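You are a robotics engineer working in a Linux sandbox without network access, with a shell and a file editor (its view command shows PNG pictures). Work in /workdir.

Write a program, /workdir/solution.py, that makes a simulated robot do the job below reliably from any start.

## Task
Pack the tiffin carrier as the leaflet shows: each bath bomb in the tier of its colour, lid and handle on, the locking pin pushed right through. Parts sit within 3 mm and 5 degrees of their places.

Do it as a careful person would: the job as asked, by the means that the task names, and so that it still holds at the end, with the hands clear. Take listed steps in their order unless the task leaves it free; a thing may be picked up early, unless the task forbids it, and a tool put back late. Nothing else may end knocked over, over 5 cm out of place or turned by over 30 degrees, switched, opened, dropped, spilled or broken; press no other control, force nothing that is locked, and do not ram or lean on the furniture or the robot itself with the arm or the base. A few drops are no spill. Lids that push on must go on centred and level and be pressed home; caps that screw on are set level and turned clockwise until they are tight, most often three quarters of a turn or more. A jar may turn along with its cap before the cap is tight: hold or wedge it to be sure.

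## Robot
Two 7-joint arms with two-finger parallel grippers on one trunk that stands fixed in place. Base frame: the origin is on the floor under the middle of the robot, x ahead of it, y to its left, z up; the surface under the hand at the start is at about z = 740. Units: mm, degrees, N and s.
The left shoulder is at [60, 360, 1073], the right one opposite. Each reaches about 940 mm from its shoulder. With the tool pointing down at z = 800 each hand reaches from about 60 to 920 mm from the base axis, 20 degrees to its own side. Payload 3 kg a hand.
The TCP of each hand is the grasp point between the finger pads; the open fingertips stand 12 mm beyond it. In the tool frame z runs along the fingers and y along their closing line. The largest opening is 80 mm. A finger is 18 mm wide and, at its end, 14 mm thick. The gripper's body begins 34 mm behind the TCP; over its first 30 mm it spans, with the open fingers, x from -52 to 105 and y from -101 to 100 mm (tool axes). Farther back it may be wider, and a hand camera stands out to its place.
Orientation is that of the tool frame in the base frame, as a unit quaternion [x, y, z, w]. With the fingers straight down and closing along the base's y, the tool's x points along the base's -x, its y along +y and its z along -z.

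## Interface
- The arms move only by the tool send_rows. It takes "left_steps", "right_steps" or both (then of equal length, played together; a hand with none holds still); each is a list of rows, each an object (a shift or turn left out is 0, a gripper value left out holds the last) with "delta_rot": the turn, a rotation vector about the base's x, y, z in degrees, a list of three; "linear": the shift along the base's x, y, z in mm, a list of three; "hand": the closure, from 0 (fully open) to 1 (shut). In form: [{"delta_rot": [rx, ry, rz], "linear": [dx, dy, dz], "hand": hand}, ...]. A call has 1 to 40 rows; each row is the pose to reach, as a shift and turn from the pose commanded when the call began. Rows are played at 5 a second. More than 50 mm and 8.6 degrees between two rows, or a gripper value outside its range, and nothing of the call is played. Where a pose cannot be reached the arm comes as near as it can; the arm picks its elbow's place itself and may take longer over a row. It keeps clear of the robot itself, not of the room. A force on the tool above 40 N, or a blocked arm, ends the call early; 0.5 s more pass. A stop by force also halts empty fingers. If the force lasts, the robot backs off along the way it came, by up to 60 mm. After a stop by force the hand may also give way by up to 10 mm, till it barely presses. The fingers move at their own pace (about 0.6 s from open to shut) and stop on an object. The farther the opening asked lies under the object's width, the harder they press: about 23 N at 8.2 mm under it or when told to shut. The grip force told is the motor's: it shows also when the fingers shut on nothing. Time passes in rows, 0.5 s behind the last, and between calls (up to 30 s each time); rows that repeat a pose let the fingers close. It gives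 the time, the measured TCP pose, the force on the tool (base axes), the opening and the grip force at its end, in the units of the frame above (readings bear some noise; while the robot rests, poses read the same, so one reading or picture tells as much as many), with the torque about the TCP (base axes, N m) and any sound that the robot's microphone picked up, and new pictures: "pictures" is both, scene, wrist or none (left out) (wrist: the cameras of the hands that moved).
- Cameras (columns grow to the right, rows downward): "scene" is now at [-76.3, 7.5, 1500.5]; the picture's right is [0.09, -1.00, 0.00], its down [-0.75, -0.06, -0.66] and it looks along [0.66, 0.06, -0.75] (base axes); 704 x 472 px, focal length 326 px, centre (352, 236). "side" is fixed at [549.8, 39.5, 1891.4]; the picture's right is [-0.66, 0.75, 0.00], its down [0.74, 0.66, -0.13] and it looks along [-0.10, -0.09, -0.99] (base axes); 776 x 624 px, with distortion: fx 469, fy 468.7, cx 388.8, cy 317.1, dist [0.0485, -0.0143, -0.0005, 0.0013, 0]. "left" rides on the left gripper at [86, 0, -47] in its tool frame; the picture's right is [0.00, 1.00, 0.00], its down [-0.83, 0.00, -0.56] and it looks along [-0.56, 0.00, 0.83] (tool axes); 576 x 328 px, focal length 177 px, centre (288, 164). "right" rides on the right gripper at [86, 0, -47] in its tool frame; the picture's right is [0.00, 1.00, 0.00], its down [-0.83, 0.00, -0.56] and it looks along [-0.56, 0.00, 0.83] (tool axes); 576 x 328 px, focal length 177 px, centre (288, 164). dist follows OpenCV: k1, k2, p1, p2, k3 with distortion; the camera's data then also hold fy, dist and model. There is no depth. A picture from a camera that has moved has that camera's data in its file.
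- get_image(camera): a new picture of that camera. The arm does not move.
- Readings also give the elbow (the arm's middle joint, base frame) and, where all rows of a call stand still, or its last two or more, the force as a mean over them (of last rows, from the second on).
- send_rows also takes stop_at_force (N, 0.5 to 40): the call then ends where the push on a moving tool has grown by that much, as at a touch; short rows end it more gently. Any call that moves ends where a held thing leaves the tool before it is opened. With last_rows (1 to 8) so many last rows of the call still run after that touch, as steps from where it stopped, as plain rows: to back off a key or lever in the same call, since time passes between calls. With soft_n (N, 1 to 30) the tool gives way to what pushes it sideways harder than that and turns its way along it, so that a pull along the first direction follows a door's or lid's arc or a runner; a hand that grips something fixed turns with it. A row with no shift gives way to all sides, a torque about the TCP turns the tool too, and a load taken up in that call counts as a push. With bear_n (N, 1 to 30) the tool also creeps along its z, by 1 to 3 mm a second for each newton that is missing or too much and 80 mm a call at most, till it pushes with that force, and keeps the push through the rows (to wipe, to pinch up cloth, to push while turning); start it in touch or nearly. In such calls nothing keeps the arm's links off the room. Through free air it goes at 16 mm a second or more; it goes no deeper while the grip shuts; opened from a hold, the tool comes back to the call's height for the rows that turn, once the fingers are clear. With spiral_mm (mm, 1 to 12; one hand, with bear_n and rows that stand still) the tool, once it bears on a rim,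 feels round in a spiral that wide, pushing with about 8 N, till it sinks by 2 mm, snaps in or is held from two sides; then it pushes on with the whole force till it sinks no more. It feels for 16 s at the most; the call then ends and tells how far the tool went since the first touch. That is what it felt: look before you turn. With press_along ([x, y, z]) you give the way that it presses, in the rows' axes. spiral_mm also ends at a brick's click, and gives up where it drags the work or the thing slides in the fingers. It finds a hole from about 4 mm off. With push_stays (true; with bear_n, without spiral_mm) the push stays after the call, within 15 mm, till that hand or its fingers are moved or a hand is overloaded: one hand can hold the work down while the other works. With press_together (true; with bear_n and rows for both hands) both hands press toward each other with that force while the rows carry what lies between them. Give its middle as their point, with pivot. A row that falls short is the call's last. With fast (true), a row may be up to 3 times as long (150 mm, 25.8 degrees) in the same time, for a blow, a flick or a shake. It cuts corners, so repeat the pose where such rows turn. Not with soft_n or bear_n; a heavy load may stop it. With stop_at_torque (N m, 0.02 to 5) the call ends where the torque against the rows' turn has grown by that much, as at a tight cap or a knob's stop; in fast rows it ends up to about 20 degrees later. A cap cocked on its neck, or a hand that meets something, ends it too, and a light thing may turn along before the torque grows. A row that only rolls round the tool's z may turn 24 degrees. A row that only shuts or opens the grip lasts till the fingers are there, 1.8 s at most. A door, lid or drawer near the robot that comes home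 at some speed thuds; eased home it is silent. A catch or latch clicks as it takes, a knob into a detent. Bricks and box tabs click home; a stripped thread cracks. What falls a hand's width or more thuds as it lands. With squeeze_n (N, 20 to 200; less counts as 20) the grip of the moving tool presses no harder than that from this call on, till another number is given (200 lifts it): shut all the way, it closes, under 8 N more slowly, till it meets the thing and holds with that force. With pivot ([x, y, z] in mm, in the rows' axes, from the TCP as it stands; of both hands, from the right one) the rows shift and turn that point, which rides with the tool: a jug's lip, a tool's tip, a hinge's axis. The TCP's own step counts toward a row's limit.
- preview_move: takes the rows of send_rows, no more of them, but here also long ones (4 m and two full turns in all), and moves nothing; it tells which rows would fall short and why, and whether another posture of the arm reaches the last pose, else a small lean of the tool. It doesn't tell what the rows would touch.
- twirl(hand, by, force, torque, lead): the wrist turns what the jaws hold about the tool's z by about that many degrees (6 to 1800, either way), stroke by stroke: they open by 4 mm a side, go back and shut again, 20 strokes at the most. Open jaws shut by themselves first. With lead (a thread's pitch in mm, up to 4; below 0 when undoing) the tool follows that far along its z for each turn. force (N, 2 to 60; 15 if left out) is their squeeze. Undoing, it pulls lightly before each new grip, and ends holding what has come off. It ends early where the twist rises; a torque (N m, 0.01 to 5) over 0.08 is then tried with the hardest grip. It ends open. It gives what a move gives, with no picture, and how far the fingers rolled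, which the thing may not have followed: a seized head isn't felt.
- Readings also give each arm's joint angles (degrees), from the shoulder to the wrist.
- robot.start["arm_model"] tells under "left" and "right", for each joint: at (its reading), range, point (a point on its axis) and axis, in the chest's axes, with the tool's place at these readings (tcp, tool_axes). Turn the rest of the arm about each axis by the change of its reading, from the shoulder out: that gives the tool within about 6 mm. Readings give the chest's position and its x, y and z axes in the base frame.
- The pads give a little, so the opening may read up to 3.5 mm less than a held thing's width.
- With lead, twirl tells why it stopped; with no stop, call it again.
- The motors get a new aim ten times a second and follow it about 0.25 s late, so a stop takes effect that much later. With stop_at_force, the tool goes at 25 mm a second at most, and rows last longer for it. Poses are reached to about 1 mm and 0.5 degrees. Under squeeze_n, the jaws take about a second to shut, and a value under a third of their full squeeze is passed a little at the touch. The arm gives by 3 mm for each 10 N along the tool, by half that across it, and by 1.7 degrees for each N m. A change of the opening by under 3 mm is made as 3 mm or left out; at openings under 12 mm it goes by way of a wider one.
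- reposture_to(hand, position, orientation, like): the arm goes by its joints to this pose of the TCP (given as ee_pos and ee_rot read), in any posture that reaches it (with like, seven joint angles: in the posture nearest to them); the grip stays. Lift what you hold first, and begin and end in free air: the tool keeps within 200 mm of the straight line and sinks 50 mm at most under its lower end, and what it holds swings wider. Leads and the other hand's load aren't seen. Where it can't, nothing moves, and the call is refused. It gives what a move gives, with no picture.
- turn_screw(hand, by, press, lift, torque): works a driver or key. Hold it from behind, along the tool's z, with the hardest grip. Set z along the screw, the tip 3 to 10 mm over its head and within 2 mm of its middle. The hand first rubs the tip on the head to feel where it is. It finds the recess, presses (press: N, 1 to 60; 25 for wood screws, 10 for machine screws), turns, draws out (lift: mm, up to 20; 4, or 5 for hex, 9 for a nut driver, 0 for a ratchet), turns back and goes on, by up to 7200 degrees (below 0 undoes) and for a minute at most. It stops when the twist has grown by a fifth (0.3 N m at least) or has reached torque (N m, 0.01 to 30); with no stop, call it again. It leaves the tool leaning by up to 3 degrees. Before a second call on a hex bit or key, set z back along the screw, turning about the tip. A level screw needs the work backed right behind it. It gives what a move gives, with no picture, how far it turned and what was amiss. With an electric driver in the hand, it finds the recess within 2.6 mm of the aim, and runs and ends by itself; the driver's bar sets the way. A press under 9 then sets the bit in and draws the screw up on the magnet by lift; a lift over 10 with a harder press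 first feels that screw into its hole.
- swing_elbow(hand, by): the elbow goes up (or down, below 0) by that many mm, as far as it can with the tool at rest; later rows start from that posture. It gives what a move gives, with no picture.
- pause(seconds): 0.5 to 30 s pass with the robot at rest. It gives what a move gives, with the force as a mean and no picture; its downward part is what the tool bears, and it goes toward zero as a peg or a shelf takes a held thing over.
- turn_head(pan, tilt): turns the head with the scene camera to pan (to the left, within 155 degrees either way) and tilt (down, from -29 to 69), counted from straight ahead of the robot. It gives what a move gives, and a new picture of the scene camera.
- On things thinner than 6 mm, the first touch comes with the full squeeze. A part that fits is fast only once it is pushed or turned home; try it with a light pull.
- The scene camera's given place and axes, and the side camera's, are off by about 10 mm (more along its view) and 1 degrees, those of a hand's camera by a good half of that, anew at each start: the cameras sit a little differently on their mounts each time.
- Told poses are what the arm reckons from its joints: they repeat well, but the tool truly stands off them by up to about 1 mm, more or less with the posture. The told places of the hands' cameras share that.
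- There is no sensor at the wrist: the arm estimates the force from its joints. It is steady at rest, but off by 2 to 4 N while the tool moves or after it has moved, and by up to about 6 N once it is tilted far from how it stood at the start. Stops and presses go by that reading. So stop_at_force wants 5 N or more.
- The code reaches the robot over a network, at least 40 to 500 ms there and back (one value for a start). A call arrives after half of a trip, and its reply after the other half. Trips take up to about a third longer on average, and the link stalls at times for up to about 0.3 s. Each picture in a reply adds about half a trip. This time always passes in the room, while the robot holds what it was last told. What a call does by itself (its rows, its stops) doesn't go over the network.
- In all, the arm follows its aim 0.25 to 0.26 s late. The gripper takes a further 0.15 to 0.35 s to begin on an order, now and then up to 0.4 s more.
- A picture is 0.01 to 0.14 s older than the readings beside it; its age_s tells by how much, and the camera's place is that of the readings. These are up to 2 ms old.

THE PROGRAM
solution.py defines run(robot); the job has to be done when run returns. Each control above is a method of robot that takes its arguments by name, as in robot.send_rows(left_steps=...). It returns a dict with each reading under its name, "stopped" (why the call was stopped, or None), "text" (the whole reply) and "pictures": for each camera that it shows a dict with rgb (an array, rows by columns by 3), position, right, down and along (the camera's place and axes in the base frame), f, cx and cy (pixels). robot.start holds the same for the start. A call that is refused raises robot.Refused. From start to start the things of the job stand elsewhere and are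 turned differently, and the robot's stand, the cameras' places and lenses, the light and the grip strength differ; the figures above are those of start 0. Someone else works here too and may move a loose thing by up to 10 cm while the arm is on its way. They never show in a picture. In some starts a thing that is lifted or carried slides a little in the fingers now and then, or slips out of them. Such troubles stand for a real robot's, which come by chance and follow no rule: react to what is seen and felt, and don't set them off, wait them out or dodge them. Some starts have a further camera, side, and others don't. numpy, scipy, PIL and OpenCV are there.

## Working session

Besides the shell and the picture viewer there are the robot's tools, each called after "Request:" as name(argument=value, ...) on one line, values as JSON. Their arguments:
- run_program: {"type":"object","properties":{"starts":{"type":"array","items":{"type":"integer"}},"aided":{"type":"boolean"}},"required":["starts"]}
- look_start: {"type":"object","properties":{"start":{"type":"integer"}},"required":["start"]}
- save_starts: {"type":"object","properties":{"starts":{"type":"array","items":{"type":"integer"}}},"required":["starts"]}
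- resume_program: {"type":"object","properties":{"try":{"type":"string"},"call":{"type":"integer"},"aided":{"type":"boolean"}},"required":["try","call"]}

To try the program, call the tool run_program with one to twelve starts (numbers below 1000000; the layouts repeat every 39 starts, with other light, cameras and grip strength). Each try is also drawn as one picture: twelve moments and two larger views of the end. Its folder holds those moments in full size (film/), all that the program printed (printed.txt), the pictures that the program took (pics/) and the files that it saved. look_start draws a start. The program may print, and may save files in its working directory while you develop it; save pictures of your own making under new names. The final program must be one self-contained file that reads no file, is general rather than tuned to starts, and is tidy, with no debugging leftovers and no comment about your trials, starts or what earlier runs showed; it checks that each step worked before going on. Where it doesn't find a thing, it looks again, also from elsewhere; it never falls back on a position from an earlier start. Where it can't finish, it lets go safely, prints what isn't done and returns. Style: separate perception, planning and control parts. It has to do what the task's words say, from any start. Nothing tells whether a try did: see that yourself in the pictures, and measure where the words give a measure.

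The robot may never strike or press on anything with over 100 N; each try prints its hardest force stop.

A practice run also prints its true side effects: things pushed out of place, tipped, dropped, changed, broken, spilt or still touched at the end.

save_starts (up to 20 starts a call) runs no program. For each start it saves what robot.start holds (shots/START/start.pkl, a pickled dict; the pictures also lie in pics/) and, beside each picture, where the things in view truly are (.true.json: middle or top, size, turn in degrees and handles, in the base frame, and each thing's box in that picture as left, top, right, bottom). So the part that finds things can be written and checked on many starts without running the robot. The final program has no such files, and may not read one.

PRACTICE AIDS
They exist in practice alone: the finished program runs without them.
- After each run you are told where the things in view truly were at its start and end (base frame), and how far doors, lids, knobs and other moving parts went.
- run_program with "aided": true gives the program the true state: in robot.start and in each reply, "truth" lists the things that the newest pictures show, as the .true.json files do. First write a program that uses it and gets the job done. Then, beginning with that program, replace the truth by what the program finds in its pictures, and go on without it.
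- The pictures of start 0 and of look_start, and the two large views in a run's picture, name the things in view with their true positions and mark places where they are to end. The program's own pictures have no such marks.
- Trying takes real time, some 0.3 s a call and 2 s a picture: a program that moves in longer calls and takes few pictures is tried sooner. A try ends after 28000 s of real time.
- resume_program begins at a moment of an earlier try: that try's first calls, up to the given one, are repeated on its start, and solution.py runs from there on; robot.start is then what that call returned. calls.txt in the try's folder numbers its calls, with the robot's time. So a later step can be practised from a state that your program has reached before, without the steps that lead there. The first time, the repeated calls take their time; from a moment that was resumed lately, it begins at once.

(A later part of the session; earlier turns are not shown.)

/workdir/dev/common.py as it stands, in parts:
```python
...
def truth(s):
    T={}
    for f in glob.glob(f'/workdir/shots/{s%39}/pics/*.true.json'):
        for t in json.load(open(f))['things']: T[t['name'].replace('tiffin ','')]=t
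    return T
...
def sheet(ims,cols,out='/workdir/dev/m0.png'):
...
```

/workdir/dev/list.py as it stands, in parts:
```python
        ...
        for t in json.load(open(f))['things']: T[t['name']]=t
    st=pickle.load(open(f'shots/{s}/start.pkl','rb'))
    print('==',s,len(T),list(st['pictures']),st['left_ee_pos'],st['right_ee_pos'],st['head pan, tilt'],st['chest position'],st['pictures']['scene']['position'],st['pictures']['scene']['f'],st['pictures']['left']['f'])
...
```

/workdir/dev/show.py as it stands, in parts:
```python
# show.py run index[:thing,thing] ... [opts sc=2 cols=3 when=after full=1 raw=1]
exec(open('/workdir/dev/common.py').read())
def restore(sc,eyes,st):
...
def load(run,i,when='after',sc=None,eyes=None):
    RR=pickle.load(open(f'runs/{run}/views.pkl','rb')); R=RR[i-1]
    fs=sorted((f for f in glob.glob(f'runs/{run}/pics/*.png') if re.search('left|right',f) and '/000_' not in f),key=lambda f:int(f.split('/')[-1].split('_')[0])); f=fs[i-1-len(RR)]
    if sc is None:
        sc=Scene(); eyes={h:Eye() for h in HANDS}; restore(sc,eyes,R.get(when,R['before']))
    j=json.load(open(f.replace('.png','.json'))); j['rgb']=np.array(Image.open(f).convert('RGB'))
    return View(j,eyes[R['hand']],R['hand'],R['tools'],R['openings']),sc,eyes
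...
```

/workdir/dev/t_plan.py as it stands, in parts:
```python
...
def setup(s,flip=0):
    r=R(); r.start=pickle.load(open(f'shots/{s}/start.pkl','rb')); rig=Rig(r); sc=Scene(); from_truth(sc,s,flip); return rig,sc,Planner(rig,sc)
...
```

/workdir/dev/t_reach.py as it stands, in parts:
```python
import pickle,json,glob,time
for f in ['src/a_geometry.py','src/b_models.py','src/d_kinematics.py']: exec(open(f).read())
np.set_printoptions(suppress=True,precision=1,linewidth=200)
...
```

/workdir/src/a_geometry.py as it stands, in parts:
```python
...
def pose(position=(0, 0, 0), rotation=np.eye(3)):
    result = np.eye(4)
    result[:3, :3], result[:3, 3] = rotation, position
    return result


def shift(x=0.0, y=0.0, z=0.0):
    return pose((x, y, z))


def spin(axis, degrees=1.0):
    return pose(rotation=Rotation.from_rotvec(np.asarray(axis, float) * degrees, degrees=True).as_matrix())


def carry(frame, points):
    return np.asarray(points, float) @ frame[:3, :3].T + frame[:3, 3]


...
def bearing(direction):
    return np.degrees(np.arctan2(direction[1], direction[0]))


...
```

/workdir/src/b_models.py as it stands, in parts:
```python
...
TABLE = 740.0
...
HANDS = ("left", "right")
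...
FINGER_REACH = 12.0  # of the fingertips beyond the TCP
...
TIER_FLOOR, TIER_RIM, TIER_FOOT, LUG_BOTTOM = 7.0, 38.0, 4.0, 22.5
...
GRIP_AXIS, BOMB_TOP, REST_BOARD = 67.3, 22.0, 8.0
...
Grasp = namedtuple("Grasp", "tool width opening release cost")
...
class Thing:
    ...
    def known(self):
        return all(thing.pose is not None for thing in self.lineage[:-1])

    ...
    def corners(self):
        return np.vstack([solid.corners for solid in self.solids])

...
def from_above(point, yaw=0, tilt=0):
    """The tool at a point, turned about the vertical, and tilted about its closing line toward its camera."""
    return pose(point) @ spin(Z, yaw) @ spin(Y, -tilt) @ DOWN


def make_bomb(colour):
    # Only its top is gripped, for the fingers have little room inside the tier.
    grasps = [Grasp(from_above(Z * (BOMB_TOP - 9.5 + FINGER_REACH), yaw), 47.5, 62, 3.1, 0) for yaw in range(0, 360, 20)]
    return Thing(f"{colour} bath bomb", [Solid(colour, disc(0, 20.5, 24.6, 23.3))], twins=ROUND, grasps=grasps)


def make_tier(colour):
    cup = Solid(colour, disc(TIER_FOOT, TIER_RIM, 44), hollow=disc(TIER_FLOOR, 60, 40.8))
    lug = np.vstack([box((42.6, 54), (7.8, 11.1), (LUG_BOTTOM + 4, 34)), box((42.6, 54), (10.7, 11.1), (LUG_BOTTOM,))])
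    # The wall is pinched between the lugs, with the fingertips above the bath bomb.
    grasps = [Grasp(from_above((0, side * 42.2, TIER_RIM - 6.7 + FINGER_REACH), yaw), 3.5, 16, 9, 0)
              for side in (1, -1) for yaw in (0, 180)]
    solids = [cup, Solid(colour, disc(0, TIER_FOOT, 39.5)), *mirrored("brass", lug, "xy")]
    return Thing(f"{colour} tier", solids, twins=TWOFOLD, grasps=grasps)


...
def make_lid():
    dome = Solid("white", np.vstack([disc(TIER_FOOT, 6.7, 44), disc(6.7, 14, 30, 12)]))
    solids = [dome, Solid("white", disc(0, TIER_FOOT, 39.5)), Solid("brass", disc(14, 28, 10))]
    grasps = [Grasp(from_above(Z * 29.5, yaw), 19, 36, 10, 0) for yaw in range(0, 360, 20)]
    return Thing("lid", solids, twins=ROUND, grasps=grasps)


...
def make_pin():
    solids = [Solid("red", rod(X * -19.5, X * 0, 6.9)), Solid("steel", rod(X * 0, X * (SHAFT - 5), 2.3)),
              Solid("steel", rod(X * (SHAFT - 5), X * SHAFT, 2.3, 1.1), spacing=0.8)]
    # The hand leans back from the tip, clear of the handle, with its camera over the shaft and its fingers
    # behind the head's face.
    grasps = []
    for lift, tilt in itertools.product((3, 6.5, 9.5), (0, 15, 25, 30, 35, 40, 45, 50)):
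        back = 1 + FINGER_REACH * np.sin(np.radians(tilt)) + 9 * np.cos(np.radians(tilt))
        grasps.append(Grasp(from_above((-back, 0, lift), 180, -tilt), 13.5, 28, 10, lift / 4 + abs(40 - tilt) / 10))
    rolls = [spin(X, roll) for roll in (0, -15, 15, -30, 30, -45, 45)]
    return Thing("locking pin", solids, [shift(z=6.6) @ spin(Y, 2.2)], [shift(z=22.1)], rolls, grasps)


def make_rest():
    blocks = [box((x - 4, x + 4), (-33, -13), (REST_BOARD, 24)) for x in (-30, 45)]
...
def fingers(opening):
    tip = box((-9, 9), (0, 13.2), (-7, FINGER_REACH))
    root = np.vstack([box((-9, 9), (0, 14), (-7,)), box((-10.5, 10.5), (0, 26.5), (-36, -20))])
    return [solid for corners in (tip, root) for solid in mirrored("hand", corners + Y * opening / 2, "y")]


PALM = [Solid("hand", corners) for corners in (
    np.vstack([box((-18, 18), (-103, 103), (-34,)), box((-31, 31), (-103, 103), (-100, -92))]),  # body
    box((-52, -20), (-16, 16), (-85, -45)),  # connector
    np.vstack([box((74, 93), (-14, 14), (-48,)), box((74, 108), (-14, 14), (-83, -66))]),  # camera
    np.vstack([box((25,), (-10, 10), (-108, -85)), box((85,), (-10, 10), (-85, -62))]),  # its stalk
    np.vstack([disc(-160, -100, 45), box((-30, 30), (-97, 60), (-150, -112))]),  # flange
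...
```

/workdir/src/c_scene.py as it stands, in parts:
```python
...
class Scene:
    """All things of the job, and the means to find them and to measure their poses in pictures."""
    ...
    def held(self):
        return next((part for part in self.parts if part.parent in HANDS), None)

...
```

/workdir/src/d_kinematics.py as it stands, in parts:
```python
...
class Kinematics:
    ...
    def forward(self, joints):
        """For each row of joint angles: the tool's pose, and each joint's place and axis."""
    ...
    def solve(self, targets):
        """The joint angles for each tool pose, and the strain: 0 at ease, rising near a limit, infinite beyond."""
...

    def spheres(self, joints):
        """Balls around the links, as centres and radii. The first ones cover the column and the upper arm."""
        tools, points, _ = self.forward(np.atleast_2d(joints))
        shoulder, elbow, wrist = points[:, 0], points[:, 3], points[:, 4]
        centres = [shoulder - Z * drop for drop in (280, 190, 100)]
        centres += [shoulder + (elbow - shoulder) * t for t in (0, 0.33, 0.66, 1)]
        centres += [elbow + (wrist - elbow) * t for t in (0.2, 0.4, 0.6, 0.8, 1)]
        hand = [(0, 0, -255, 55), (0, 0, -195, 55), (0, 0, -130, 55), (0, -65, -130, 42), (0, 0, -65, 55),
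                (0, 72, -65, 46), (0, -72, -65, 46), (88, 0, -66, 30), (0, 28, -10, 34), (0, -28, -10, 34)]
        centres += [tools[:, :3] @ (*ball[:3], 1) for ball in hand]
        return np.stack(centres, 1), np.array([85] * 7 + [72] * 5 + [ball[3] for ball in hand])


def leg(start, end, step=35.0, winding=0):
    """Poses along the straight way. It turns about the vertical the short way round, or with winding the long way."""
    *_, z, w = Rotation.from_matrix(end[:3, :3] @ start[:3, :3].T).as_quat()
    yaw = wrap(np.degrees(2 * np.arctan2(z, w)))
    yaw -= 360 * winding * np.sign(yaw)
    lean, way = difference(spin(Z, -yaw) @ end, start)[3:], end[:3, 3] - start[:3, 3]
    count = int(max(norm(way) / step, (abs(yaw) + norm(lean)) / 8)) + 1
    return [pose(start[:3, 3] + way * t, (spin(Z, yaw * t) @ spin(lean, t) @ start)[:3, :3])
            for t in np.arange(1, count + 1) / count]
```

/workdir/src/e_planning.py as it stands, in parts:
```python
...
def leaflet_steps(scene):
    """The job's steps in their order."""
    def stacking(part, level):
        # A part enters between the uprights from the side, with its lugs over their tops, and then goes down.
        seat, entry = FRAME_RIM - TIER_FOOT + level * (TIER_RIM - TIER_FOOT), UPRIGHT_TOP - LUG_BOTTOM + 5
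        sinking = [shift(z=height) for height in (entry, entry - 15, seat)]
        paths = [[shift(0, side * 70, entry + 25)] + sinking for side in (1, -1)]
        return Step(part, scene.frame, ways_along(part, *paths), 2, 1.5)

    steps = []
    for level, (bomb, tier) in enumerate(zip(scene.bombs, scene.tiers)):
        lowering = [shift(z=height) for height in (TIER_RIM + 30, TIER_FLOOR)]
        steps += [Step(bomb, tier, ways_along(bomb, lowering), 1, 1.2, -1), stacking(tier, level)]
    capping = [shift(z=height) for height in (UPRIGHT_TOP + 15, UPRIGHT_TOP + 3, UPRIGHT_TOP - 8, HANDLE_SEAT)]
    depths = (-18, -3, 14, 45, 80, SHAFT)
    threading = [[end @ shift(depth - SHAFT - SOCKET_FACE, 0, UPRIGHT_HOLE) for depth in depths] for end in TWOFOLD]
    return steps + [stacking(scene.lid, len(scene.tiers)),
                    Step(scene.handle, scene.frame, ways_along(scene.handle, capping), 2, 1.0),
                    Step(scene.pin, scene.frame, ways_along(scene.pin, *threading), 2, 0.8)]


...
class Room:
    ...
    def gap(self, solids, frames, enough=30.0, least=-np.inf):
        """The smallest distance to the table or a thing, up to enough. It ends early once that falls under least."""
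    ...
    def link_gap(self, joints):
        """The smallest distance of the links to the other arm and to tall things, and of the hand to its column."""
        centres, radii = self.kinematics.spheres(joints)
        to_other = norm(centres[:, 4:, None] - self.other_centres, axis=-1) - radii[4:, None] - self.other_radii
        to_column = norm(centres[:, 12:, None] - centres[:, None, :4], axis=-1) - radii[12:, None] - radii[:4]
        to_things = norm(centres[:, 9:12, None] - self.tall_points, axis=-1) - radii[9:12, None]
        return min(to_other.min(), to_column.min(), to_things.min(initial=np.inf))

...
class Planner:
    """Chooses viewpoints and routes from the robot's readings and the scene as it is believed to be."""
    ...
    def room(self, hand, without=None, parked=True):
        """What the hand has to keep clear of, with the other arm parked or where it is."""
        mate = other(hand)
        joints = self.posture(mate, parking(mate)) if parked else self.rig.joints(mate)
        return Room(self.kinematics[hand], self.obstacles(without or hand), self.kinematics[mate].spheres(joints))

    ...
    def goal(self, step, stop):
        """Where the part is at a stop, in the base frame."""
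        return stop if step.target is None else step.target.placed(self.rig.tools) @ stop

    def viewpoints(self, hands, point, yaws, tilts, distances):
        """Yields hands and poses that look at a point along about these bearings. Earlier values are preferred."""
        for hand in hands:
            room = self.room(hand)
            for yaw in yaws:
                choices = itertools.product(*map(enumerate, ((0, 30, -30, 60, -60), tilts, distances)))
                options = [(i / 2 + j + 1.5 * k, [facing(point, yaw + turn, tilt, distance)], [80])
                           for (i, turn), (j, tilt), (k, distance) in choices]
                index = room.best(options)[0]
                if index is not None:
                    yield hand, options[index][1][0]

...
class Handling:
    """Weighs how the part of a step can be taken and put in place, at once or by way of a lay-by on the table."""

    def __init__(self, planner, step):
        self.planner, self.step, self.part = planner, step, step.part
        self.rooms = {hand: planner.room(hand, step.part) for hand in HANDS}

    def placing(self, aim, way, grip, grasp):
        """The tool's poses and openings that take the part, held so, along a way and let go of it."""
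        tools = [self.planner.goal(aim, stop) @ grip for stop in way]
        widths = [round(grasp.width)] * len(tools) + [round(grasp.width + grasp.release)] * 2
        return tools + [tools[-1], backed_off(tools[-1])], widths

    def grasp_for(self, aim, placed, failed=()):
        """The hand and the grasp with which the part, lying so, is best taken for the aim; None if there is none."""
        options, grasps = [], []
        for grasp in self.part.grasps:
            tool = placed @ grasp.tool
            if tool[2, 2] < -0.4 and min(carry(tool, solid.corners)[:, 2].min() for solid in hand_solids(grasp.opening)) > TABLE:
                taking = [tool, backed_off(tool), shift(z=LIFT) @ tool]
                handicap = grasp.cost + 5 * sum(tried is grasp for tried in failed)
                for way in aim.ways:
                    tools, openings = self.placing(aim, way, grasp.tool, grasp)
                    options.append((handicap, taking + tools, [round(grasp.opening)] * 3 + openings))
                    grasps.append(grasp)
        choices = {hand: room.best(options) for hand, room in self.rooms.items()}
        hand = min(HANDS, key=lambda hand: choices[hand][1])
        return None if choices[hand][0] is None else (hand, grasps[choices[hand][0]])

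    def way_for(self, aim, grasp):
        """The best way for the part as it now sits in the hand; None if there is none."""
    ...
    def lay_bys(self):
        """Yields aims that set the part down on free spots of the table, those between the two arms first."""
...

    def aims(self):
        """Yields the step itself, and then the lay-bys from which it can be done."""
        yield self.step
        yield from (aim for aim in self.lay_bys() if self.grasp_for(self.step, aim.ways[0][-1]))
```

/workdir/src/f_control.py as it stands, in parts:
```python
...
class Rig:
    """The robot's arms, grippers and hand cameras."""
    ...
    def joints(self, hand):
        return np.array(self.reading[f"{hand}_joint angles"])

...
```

```bash
cd /workdir && cat > dev/t_why.py <<'E'
exec(open('/workdir/dev/t_plan.py').read().split("if 't_plan'")[0])
for s,k in ((4,6),(15,6),(2,10),(37,10)):
    rig,sc,pl=setup(s); S=leaflet_steps(sc)
    for st in S[:k]: st.part.parent,st.part.pose=st.target,st.ways[0][-1]
    st=S[k]; H=Handling(pl,st); print('==',s,st.part,st.part.pose[:3,3].round(),round(bearing(st.part.pose[:,0])),[(t.name[:6],*t.pose[:2,3].round().astype(int).tolist()) for t in sc.things if t.parent is None and t is not st.part and norm(t.pose[:2,3]-st.part.pose[:2,3])<200], 'target',st.target.pose[:2,3].round())
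    for h in HANDS:
        r=H.rooms[h]; o=[]
        for g in (st.part.grasps[::2] if k==6 else st.part.grasps[16:]):
            t=st.part.pose@g.tool; j,sn=r.kinematics.solve([t]); o.append(f"{sn[0]:.0f}/{r.gap(fingers(g.opening),[t]):.1f}/{r.gap(PALM,[t]):.0f}/{r.link_gap(j):.0f}")
        print(h,' '.join(o))
E
python dev/t_why.py
```

```text
== 4 blue bath bomb [464. -97. 740.] 20 [('frame', 404, 64), ('handle', 596, -146), ('lockin', 585, -89), ('handle', 599, -33)] target [314. 400.]
left 0/12.5/14/-8 4/12.5/24/-8 inf/12.5/29/-8 0/12.5/26/-8 0/12.5/13/-8 0/12.5/8/-8 0/12.5/20/-8 0/12.5/7/-8 0/12.5/30/-8
right 0/12.5/14/95 0/12.5/24/95 0/12.5/29/95 0/12.5/26/95 0/12.5/13/95 2/12.5/8/95 inf/12.5/20/95 1/12.5/7/95 0/12.5/30/95
== 15 blue bath bomb [507. -43. 740.] -4 [('frame', 402, -51), ('lockin', 581, -140), ('handle', 608, -88)] target [351. 277.]
left 0/12.5/-13/-11 0/12.5/-3/-11 inf/3.1/-26/-11 inf/4.0/-26/-11 0/12.5/6/-11 0/12.5/7/-11 0/12.5/-8/-11 0/3.8/-25/-11 0/12.5/-4/-11
right 0/12.5/-13/-17 0/12.5/-3/-17 0/3.1/-26/-17 0/4.0/-26/-17 0/12.5/6/-17 0/12.5/7/-17 inf/12.5/-8/-17 inf/3.8/-25/-17 0/12.5/-4/-17
== 2 locking pin [ 530. -159.  747.] 100 [('handle', 566, -92)] target [460.  54.]
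left 0/-3.4/26/3 0/-2.2/30/39 4/-1.2/30/40 inf/-0.8/30/28 inf/-0.6/26/45 inf/-0.3/20/51 inf/-0.2/14/57 inf/-0.2/8/63
right 3/-3.4/26/130 0/-2.2/30/149 0/-1.2/30/160 0/-0.8/30/165 0/-0.6/26/174 0/-0.3/20/187 0/-0.2/14/201 0/-0.2/8/216
== 37 locking pin [666. -95. 747.] -100 [('handle', 621, -60)] target [592. 128.]
left inf/-3.3/26/46 3/-3.6/22/11 1/-3.7/16/-11 1/-3.8/13/-21 0/-3.9/10/-30 0/-4.0/7/-40 0/-4.2/4/-49 0/-3.6/1/-57
right 0/-3.3/26/136 0/-3.6/22/96 0/-3.7/16/64 0/-3.8/13/47 0/-3.9/10/29 0/-4.0/7/11 1/-4.2/4/-7 5/-3.6/1/-25
```

```bash
cd /workdir && cat > dev/t_why2.py <<'E'
exec(open('/workdir/dev/t_plan.py').read().split("if 't_plan'")[0])
rig,sc,pl=setup(15); k=pl.kinematics['right']; t=sc.bombs[3].pose@sc.bombs[3].grasps[8].tool
j,_=k.solve([t]); print(j, t[:3,3]); print(k.forward(j)[1][0].round()); c,r=k.spheres(j); print(np.c_[c[0],r][3:13].round())
E
python dev/t_why2.py; ls runs/022_start0/film; python - <<'E'
from PIL import Image
im=[Image.open(f'/workdir/runs/022_start0/film/'+f) for f in sorted(__import__('os').listdir('/workdir/runs/022_start0/film'))]
print([i.size for i in im][:2])
W=Image.new('RGB',(im[0].width*2,im[0].height))
W.paste(im[4],(0,0));W.paste(im[7],(im[0].width,0));W.save('/workdir/dev/m0.png')
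E
```

```text
[[  35.33   32.29   -0.    125.54   -0.     22.18 -120.64]] [507.  -43.  764.5]
[[  60. -360. 1073.]
 [  60. -360. 1073.]
 [ 198. -262. 1340.]
 [ 255. -222. 1296.]
 [ 435.  -94.  972.]
 [ 435.  -94.  972.]
 [ 507.  -43.  865.]]
[[  60. -360. 1073.   85.]
 [ 124. -314. 1147.   85.]
 [ 189. -269. 1220.   85.]
 [ 255. -222. 1296.   85.]
 [ 291. -196. 1231.   72.]
 [ 327. -171. 1166.   72.]
 [ 363. -145. 1101.   72.]
 [ 399. -120. 1036.   72.]
 [ 435.  -94.  972.   72.]
 [ 507.  -43. 1019.   55.]]
00_0s.png
01_26s.png
02_52s.png
03_95s.png
04_119s.png
05_149s.png
06_189s.png
07_239s.png
08_301s.png
09_380s.png
10_477s.png
11_583s.png
[(640, 400), (640, 400)]
```

View /workdir/dev/m0.png

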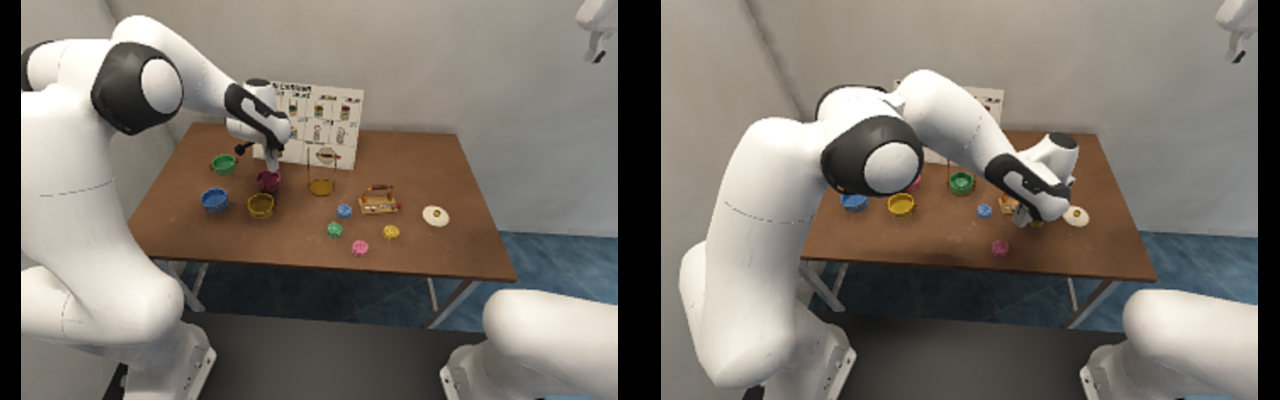

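```bash
cd /workdir && python - <<'E'
p='src/d_kinematics.py'; s=open(p).read()
a=s.index("    def spheres("); b=s.index("def leg(")
s=s[:a]+'''    def spheres(self, joints):
        """Balls around the column (3), the upper arm (4), the forearm and wrist (8) and the hand, as centres and radii."""
        tools, points, axes = self.forward(np.atleast_2d(joints))
        shoulder, elbow, wrist = points[:, 0], points[:, 3], points[:, 4]
        centres = [shoulder - Z * drop for drop in (280, 190, 100)]
        centres += [shoulder + (elbow - shoulder) * t for t in (0, 0.33, 0.66, 1)]
        # Toward the wrist the forearm swings out to one side.
        forearm = [(0.2, 0, 72), (0.4, 25, 68), (0.6, 70, 50), (0.8, 82, 48), (1, 80, 54), (1, 40, 54), (1, 0, 54)]
        centres += [elbow + (wrist - elbow) * t - axes[:, 5] * side for t, side, _ in forearm]
        centres += [(wrist + tools[:, :3] @ (0, 0, -220, 1)) / 2]
        hand = [(0, 0, -255, 55), (0, 0, -195, 55), (0, 0, -130, 55), (0, -65, -130, 42), (0, 0, -65, 55),
                (0, 72, -65, 46), (0, -72, -65, 46), (88, 0, -66, 30), (0, 28, -10, 34), (0, -28, -10, 34)]
        centres += [tools[:, :3] @ (*ball[:3], 1) for ball in hand]
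        return np.stack(centres, 1), np.array([85] * 7 + [ball[2] for ball in forearm] + [54] + [ball[3] for ball in hand])


'''+s[b:]
open(p,'w').write(s)
E
cat > dev/t_arm.py <<'E'
exec(open('/workdir/dev/t_plan.py').read().split("if 't_plan'")[0])
ims=[]
for s,cam in ((0,'scene'),(0,'side')):
    rig,sc,pl=setup(s); P=rig.robot.start['pictures'][cam]; im=cv2.resize(np.array(P['rgb']),None,fx=1,fy=1)
    A=np.column_stack([P['right'],P['down'],P['along']])
    for h in HANDS:
        c,r=pl.kinematics[h].spheres(rig.joints(h)); L=(c[0]-P['position'])@A
        for l,rr in list(zip(L,r))[7:17]:
            if l[2]>50: cv2.circle(im,(int(l[0]/l[2]*P['f']+P['cx']),int(l[1]/l[2]*P['f']+P['cy'])),int(rr/l[2]*P['f']),(255,0,0),1)
    ims.append(Image.fromarray(im))
sheet(ims,2)
E
python dev/t_arm.py
```

```text
(no output)
```

View /workdir/dev/m0.png

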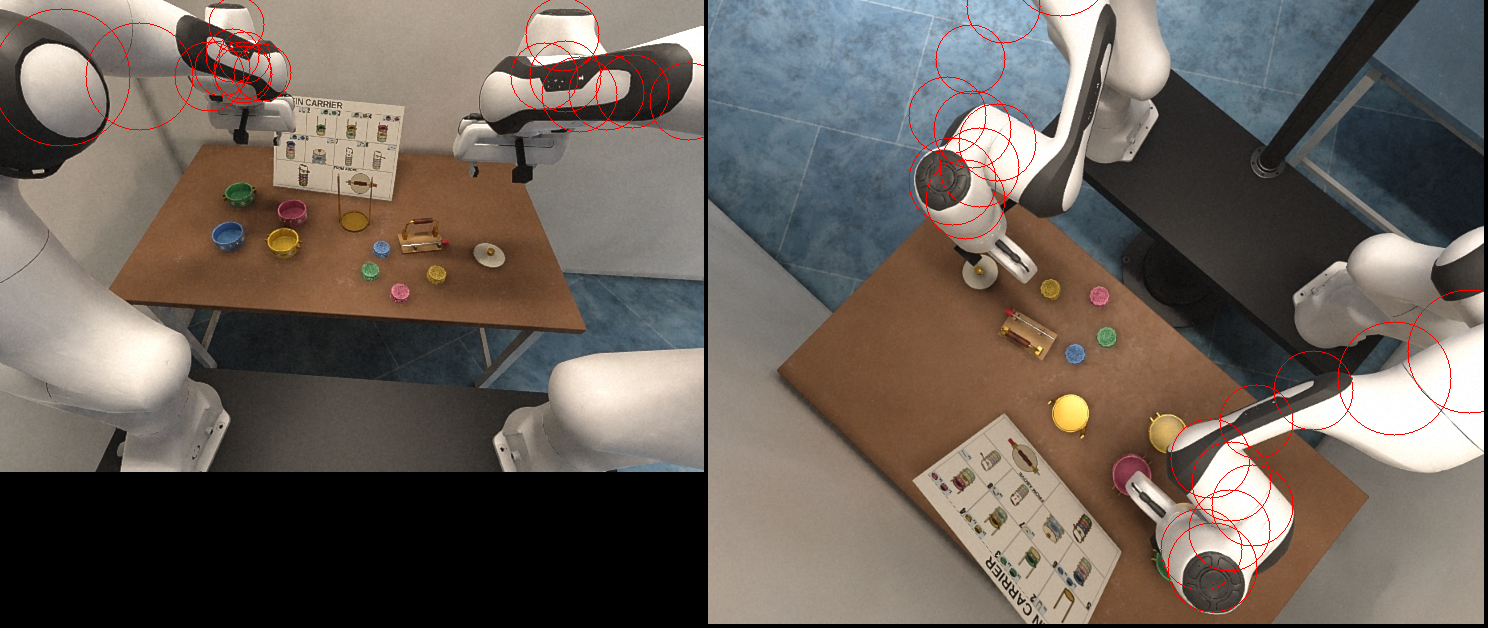

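```bash
cd /workdir && python - <<'E'
p='src/d_kinematics.py'; s=open(p).read()
s=s.replace("# Toward the wrist the forearm swings out to one side.","# Toward the wrist the forearm swings out to the robot's middle.")
s=s.replace('''        centres += [elbow + (wrist - elbow) * t - axes[:, 5] * side for t, side, _ in forearm]''','''        inward = axes[:, 5] * -np.sign(self.points[0, 1])
        centres += [elbow + (wrist - elbow) * t + inward * side for t, side, _ in forearm]''')
open(p,'w').write(s)
p='src/e_planning.py'; s=open(p).read()
s=s.replace("norm(centres[:, 12:, None] - centres[:, None, :4], axis=-1) - radii[12:, None] - radii[:4]","norm(centres[:, 15:, None] - centres[:, None, :4], axis=-1) - radii[15:, None] - radii[:4]")
s=s.replace("norm(centres[:, 9:12, None] - self.tall_points, axis=-1) - radii[9:12, None]","norm(centres[:, 9:15, None] - self.tall_points, axis=-1) - radii[9:15, None]")
open(p,'w').write(s)
p='src/b_models.py'; s=open(p).read()
s=s.replace('''    grasps = [Grasp(from_above(Z * (BOMB_TOP - 9.5 + FINGER_REACH), yaw), 47.5, 62, 3.1, 0) for yaw in range(0, 360, 20)]
''','''    grasps = [Grasp(from_above(Z * (BOMB_TOP - 9.5), yaw, tilt) @ shift(z=-FINGER_REACH), 47.5, 62, 3.1, abs(tilt))
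              for yaw in range(0, 360, 20) for tilt in (0, -20, 20)]
''')
s=s.replace('''    grasps = [Grasp(from_above((0, side * 42.2, TIER_RIM - 6.7 + FINGER_REACH), yaw), 3.5, 16, 9, 0)
              for side in (1, -1) for yaw in (0, 180)]
''','''    grasps = [Grasp(spin(Z, side + aside) @ from_above((0, 42.2, TIER_RIM - 6.7 + FINGER_REACH), yaw), 3.5, 16, 9, abs(aside))
              for side in (0, 180) for aside in (0, -25, 25, -50, 50) for yaw in (0, 180)]
''')
s=s.replace('''    grasps = [Grasp(from_above(Z * 29.5, yaw), 19, 36, 10, 0) for yaw in range(0, 360, 20)]
''','''    grasps = [Grasp(from_above(Z * (29.5 + abs(tilt) / 10), yaw, tilt), 19, 36, 10, abs(tilt) / 4)
              for yaw in range(0, 360, 20) for tilt in (0, -20, 20)]
''')
a=s.index("    grasps = []\n    for lift, tilt"); b=s.index("    rolls = ")
s=s[:a]+'''    grasps = []
    for lift, tilt, extra in itertools.product((3, 9.8), (0, 20, 30, 35, 40, 45, 50), (0, 4, 9)):
        back = extra + 1 + FINGER_REACH * np.sin(np.radians(tilt)) + 9 * np.cos(np.radians(tilt))
        if back < 21:
            handicap = lift / 4 + abs(40 - tilt) / 10 + extra
            grasps.append(Grasp(from_above((-back, 0, lift), 180, -tilt), 13.5, 26, 10, handicap))
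    # Where its head is boxed in, it is first shifted by its shaft.
    grasps += [Grasp(from_above((x, 0, 7.3 + x * 0.04), yaw), 4.3, 16, 9, 3 + x / 25) for x in (20, 45, 70) for yaw in (0, 180)]
'''+s[b:]
open(p,'w').write(s)
E
python dev/t_arm.py; (python dev/t_plan.py $(seq 0 2 38) 6f 24f > dev/p0.txt 2>&1 &  python dev/t_plan.py $(seq 1 2 38) 16f > dev/p1.txt 2>&1; wait); sort -n dev/p0.txt dev/p1.txt | sed -E 's/hhan . 0.0 \| //; s/lpin . [0-9.]*$//' | grep -v '^[0-9]* $'
```

```text
1 lpin r 1.2 4s
3 hhan r 4 | 
4 bbom **NONE** None 9s | 
6 hhan r 4 | 
6f hhan r 4 | 
10 lpin r 1.8 3s
11 gbom l 0 via [460. 120.] by l 4s | lpin r 0.8 3s
13 pbom **NONE** None 13s | 
15 bbom l 0 via [500.  60.] by r 4s | lpin r 0.8 3s
16 hhan r 4 | lpin r 1.2 3s
16f hhan r 4 | lpin r 1.2 5s
17 pbom **NONE** None 12s | lpin r 0.8 4s
18 bbom l 0 via [400.   0.] by r | 
19 lpin l 2.8 3s
21 lpin r 7.0 4s
24 hhan r 4 | lpin r 1.2 4s
24f hhan r 4 | lpin r 1.2 5s
25 pbom **NONE** None 11s | 
30 hhan l 0.8 | 
31 lpin r 0.8 4s
32 gbom l 0 via [340. -80.] by r | lpin l 2.8 3s
34 gbom l 0 via [ 600. -140.] by r 4s | ybom l 0 via [ 600. -140.] by l 5s | 
36 gbom l 0 via [480.  80.] by r 4s | lpin r 1.2 4s
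37 lpin l 4.5 via [390.   0.] by r 4s
38 bbom l 0 via [400. -20.] by r | lpin r 0.8 4s
```

```bash
cd /workdir && cat > dev/t_why.py <<'E'
exec(open('/workdir/dev/t_plan.py').read().split("if 't_plan'")[0])
for a in sys.argv[1:]:
    s,k=map(int,a.split(':'))
    rig,sc,pl=setup(s); S=leaflet_steps(sc)
    for st in S[:k]: st.part.parent,st.part.pose=st.target,st.ways[0][-1]
    st=S[k]; H=Handling(pl,st); print('==',s,st.part,st.part.pose[:2,3].round(),'frame',sc.frame.pose[:2,3].round(),round(bearing(sc.frame.pose[:,0])), 'target',st.target.pose[:2,3].round())
    g=st.part.grasps[0]
    for h in HANDS:
        r=H.rooms[h]
        for name,tools,op in (('take',[st.part.pose@g.tool for g in st.part.grasps[::6]],62),('put',[pl.goal(st,w[-1])@g.tool for w in st.ways[::2]],51)):
            o=[]
            for t in tools:
                j,sn=r.kinematics.solve([t]); o.append(f"{sn[0]:.0f}/{r.gap(fingers(op),[t]):.0f}/{r.gap(PALM,[t]):.0f}/{r.link_gap(j):.0f}")
            print(h,name,' '.join(o))
E
python dev/t_why.py 4:6 13:4 17:4 25:4
```

```text
== 4 blue bath bomb [464. -97.] frame [404.  64.] -83 target [314. 400.]
left take 0/12/14/10 4/12/24/10 inf/12/29/10 0/12/26/10 0/12/13/10 0/12/8/10 0/12/20/10 0/12/7/10 0/12/30/10
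left put 10/1/28/65 inf/1/28/65 inf/1/28/103 11/1/27/117 10/1/28/81 10/1/27/59 10/1/28/81 10/1/28/62 10/1/28/77
right take 0/12/14/65 0/12/24/65 0/12/29/65 0/12/26/65 0/12/13/65 2/12/8/65 inf/12/20/65 1/12/7/65 0/12/30/65
right put inf/1/28/13 inf/1/28/13 inf/1/28/13 inf/1/27/13 inf/1/28/13 inf/1/27/13 inf/1/28/13 inf/1/28/13 inf/1/28/13
== 13 pink bath bomb [ 431. -165.] frame [489. 119.] -85 target [616.  88.]
left take 0/12/29/147 0/12/29/147 0/12/30/147 0/12/30/147 0/12/29/147 inf/12/29/147 inf/12/30/147 0/12/30/147 0/12/30/147
left put inf/1/-11/0 inf/1/28/0 0/1/28/0 0/1/24/0 0/1/-12/0 0/1/7/0 0/1/2/0 0/1/6/0 0/1/-6/0
right take 4/12/29/218 inf/12/29/218 0/12/30/218 0/12/30/218 0/12/29/218 0/12/29/218 0/12/30/218 0/12/30/218 0/12/30/218
right put 0/1/-11/2 0/1/28/2 0/1/28/2 0/1/24/2 inf/1/-12/2 3/1/7/2 0/1/2/2 0/1/6/2 0/1/-6/2
== 17 pink bath bomb [ 393. -129.] frame [490. 141.] -1 target [636. 110.]
left take 0/12/30/166 0/12/30/166 0/12/30/166 1/12/30/166 inf/12/30/166 2/12/30/166 0/12/30/166 0/12/30/166 0/12/30/166
left put 0/1/21/0 3/1/-8/0 inf/1/28/0 1/1/21/0 0/1/16/0 0/1/-5/0 0/1/4/0 0/1/15/0 0/1/6/0
right take inf/12/30/215 0/12/30/206 0/12/30/228 0/12/30/204 0/12/30/231 0/12/30/205 0/12/30/217 0/12/30/249 inf/12/30/249
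right put 0/1/21/4 0/1/-8/4 0/1/28/4 0/1/21/4 0/1/16/4 inf/1/-5/4 inf/1/4/4 0/1/15/4 0/1/6/4
== 25 pink bath bomb [348.   2.] frame [437. 168.] 0 target [621. 217.]
left take 0/12/30/86 0/12/30/86 2/12/30/86 inf/12/30/86 1/12/30/86 0/12/30/86 0/12/30/86 0/12/30/86 0/12/30/86
left put inf/1/28/5 0/1/28/5 0/1/28/5 0/1/28/5 0/1/28/5 0/1/28/5 0/1/28/5 0/1/28/5 4/1/28/5
right take 0/12/30/159 0/12/30/159 0/12/30/159 0/12/30/159 0/12/30/159 0/12/30/159 0/12/30/159 4/12/30/159 inf/12/30/159
right put inf/1/28/12 inf/1/28/12 inf/1/28/12 inf/1/28/12 inf/1/28/12 inf/1/28/12 inf/1/28/12 inf/1/28/12 inf/1/28/12
```

```bash
cd /workdir && python - <<'E'
p='src/e_planning.py'; s=open(p).read()
s=s.replace("(TIER_RIM + 30, TIER_FLOOR)","(TIER_RIM + 24, TIER_FLOOR)")
s=s.replace('''    """Weighs how the part of a step can be taken and put in place, at once or by way of a lay-by on the table."""

    def __init__(self, planner, step):
        self.planner, self.step, self.part = planner, step, step.part
        self.rooms = {hand: planner.room(hand, step.part) for hand in HANDS}
''','''    """Weighs how a part can be taken and put down for a step: on its seat, or first on a lay-by on the table."""

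    def __init__(self, planner, step, part):
        self.planner, self.step, self.part = planner, step, part
        self.rooms = {hand: planner.room(hand, part) for hand in HANDS}
''')
a=s.index("    def aims(self):")
s=s[:a]+'''    def serves(self, lay_by):
        """Whether the step could be done with the part, which may be the step's target, on that lay-by."""
        step, part, before = self.step, self.part, (self.part.parent, self.part.pose)
        part.parent, part.pose = None, lay_by.ways[0][-1]
        handling = self if part is step.part else Handling(self.planner, step, step.part)
        choice = handling.grasp_for(step)
        part.parent, part.pose = before
        return choice is not None

    def aims(self):
        if self.part is self.step.part:
            yield self.step
        yield from filter(self.serves, self.lay_bys())
'''
s=s.replace('''    def grasp_for(self, aim, placed, failed=()):
        """The hand and the grasp with which the part, lying so, is best taken for the aim; None if there is none."""
        options, grasps = [], []
''','''    def grasp_for(self, aim, failed=()):
        """The hand and the grasp with which the part is best taken for the aim; None if there is none."""
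        placed, options, grasps = self.part.placed(self.planner.rig.tools), [], []
''')
s=s.replace('''    def viewpoints(self''','''    def taking(self, step, failed):
        """What to take next for the step, with which hand and how. If the step's target stands badly, it is that."""
        for part in (step.part, step.target):
            handling = Handling(self, step, part)
            for aim in handling.aims() if part.grasps else ():
                choice = handling.grasp_for(aim, failed)
                if choice:
                    return part, *choice
        return None

    def putting(self, step, grasp):
        """Where to put the part in hand for the step, or with no step just anywhere, and along which way."""
        handling = Handling(self, step, self.scene.held())
        for aim in handling.aims() if step else handling.lay_bys():
            way = handling.way_for(aim, grasp)
            if way:
                return aim, way
        return None

    def viewpoints(self''')
open(p,'w').write(s)
E
cat > dev/t_plan.py <<'E'
exec(open('/workdir/dev/common.py').read())
class R: pass
def from_truth(sc,s,flip=0):
    T=truth(s)
    for t in sc.things:
        tr=T.get(t.name)
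        if tr is None: continue
        yaw=tr['yaw']+(180 if t is sc.pin else 0); rot=spin(Z,yaw)
        if t is sc.handle and tr['tilt']>45: rot=rot@spin(Z,180*flip)@spin(X,92.5)
        if t is sc.pin: rot=rot@spin(Y,tr['tilt'])
        mid=(t.corners.min(0)+t.corners.max(0))/2
        t.pose=pose(np.array(tr['centre'])-carry(rot,mid))@rot
        if not t.perches: t.pose[2,3]=TABLE
        else: t.pose[2,3]+=max(0,TABLE-carry(t.pose,t.corners)[:,2].min())
def setup(s,flip=0):
    r=R(); r.start=pickle.load(open(f'shots/{s}/start.pkl','rb')); rig=Rig(r); sc=Scene(); from_truth(sc,s,flip); return rig,sc,Planner(rig,sc)
def short(t): return t.name[0]+t.name.split()[-1][:3]
def plan_all(rig,sc,pl,only=None):
    o=[]
    for st in leaflet_steps(sc):
        t0=time.time(); tag=''
        if only is None or only(st):
          for k in range(3):
            c=pl.taking(st,[])
            if not c: tag+=' **NONE**'; break
            part,h,g=c; t=part.placed(rig.tools)@g.tool; rig.reading=dict(rig.reading); rig.reading[h+'_ee_pos']=t[:3,3]; rig.reading[h+'_ee_rot']=Rotation.from_matrix(t[:3,:3]).as_quat()
            part.parent,part.pose=h,inv(g.tool); d=pl.putting(st,g)
            if not d: tag+=' **NOPUT**'; break
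            part.parent,part.pose=d[0].target,d[1][-1]
            if d[0] is st: tag+=f' {h[0]}{g.cost:.0f}'*int(bool(tag) or g.cost>3.5); break
            tag+=f' via({short(part)},{h[0]}{g.cost:.0f})'
        dt=time.time()-t0
        if tag or dt>8: o.append(short(st.part)+tag+(f" {dt:.0f}s" if dt>8 else ''))
        st.part.parent,st.part.pose=st.target,st.ways[0][-1]
    return ' | '.join(o)
def disturb(sc,rng,t):
    others=KDTree(np.vstack([carry(x.pose,x.cloud)[::5,:2] for x in sc.known() if x is not t]))
    for _ in range(100):
        a=rng.uniform(0,6.28); d=rng.uniform(50,100); P=shift(d*np.cos(a),d*np.sin(a))@t.pose@spin(Z,rng.uniform(-20,20))
        if t.perches: P=shift(*P[:2,3],TABLE)@spin(Z,bearing(P[:,0]))@t.stances[0]
        if others.query(carry(P,t.cloud)[::5,:2])[0].min()>15 and P[0,3]>290: t.pose=P; return
if 't_plan' in sys.argv[0]:
  for a in sys.argv[1:]:
    if 'r' in a:
        n=int(a[1:]); rng=np.random.default_rng(n); rig,sc,pl=setup(n%39); t=sc.frame if n%3==0 else sc.parts[rng.integers(12)]; disturb(sc,rng,t)
        r=plan_all(rig,sc,pl,lambda st: t in st[:2] or t is sc.frame)
        if r: print(a,t,t.placed(rig.tools)[:2,3].round() if t is sc.frame else '',r,flush=True)
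    else:
        r=plan_all(*setup(int(a.strip('f')),'f' in a))
        if r: print(a,r,flush=True)
E
(python dev/t_plan.py $(seq 0 2 38) > dev/p0.txt 2>&1 &  python dev/t_plan.py $(seq 1 2 38) > dev/p1.txt 2>&1; wait); sort -n dev/p0.txt dev/p1.txt
```

```text
3 hhan r4
4 bbom via(btie,l0) r0 13s
6 llid r5 | hhan r4
11 gbom via(gbom,l20) l0
13 pbom via(ptie,l0) l0 16s
15 bbom via(bbom,r20) l0
16 hhan r4
17 pbom via(ptie,l0) l0 15s
18 bbom via(bbom,r0) l0
21 lpin r7
24 hhan r4
25 pbom via(ptie,l0) l0 13s
32 gbom via(gbom,r0) l0
34 gbom via(gbom,r0) l0 | ybom via(ybom,l20) l0 8s
36 gbom via(gbom,r20) l0
37 lpin via(lpin,r6) l4 8s
38 bbom via(bbom,r0) l0
```

```bash
cd /workdir && (timeout 560 python dev/t_plan.py $(seq -f 'r%g' 0 2 119) > dev/p0.txt 2>&1 &  timeout 560 python dev/t_plan.py $(seq -f 'r%g' 1 2 119) > dev/p1.txt 2>&1; wait); cat dev/p0.txt dev/p1.txt | grep '\*\*\|Error'; cat dev/p0.txt dev/p1.txt | wc -l; tail -qn1 dev/p0.txt dev/p1.txt
```

```text
r73 frame [300.  72.] ybom **NONE** 37s
36
r110 blue bath bomb  bbom via(bbom,r0) l0
r103 pink bath bomb  pbom via(ptie,l0) l0 14s
```

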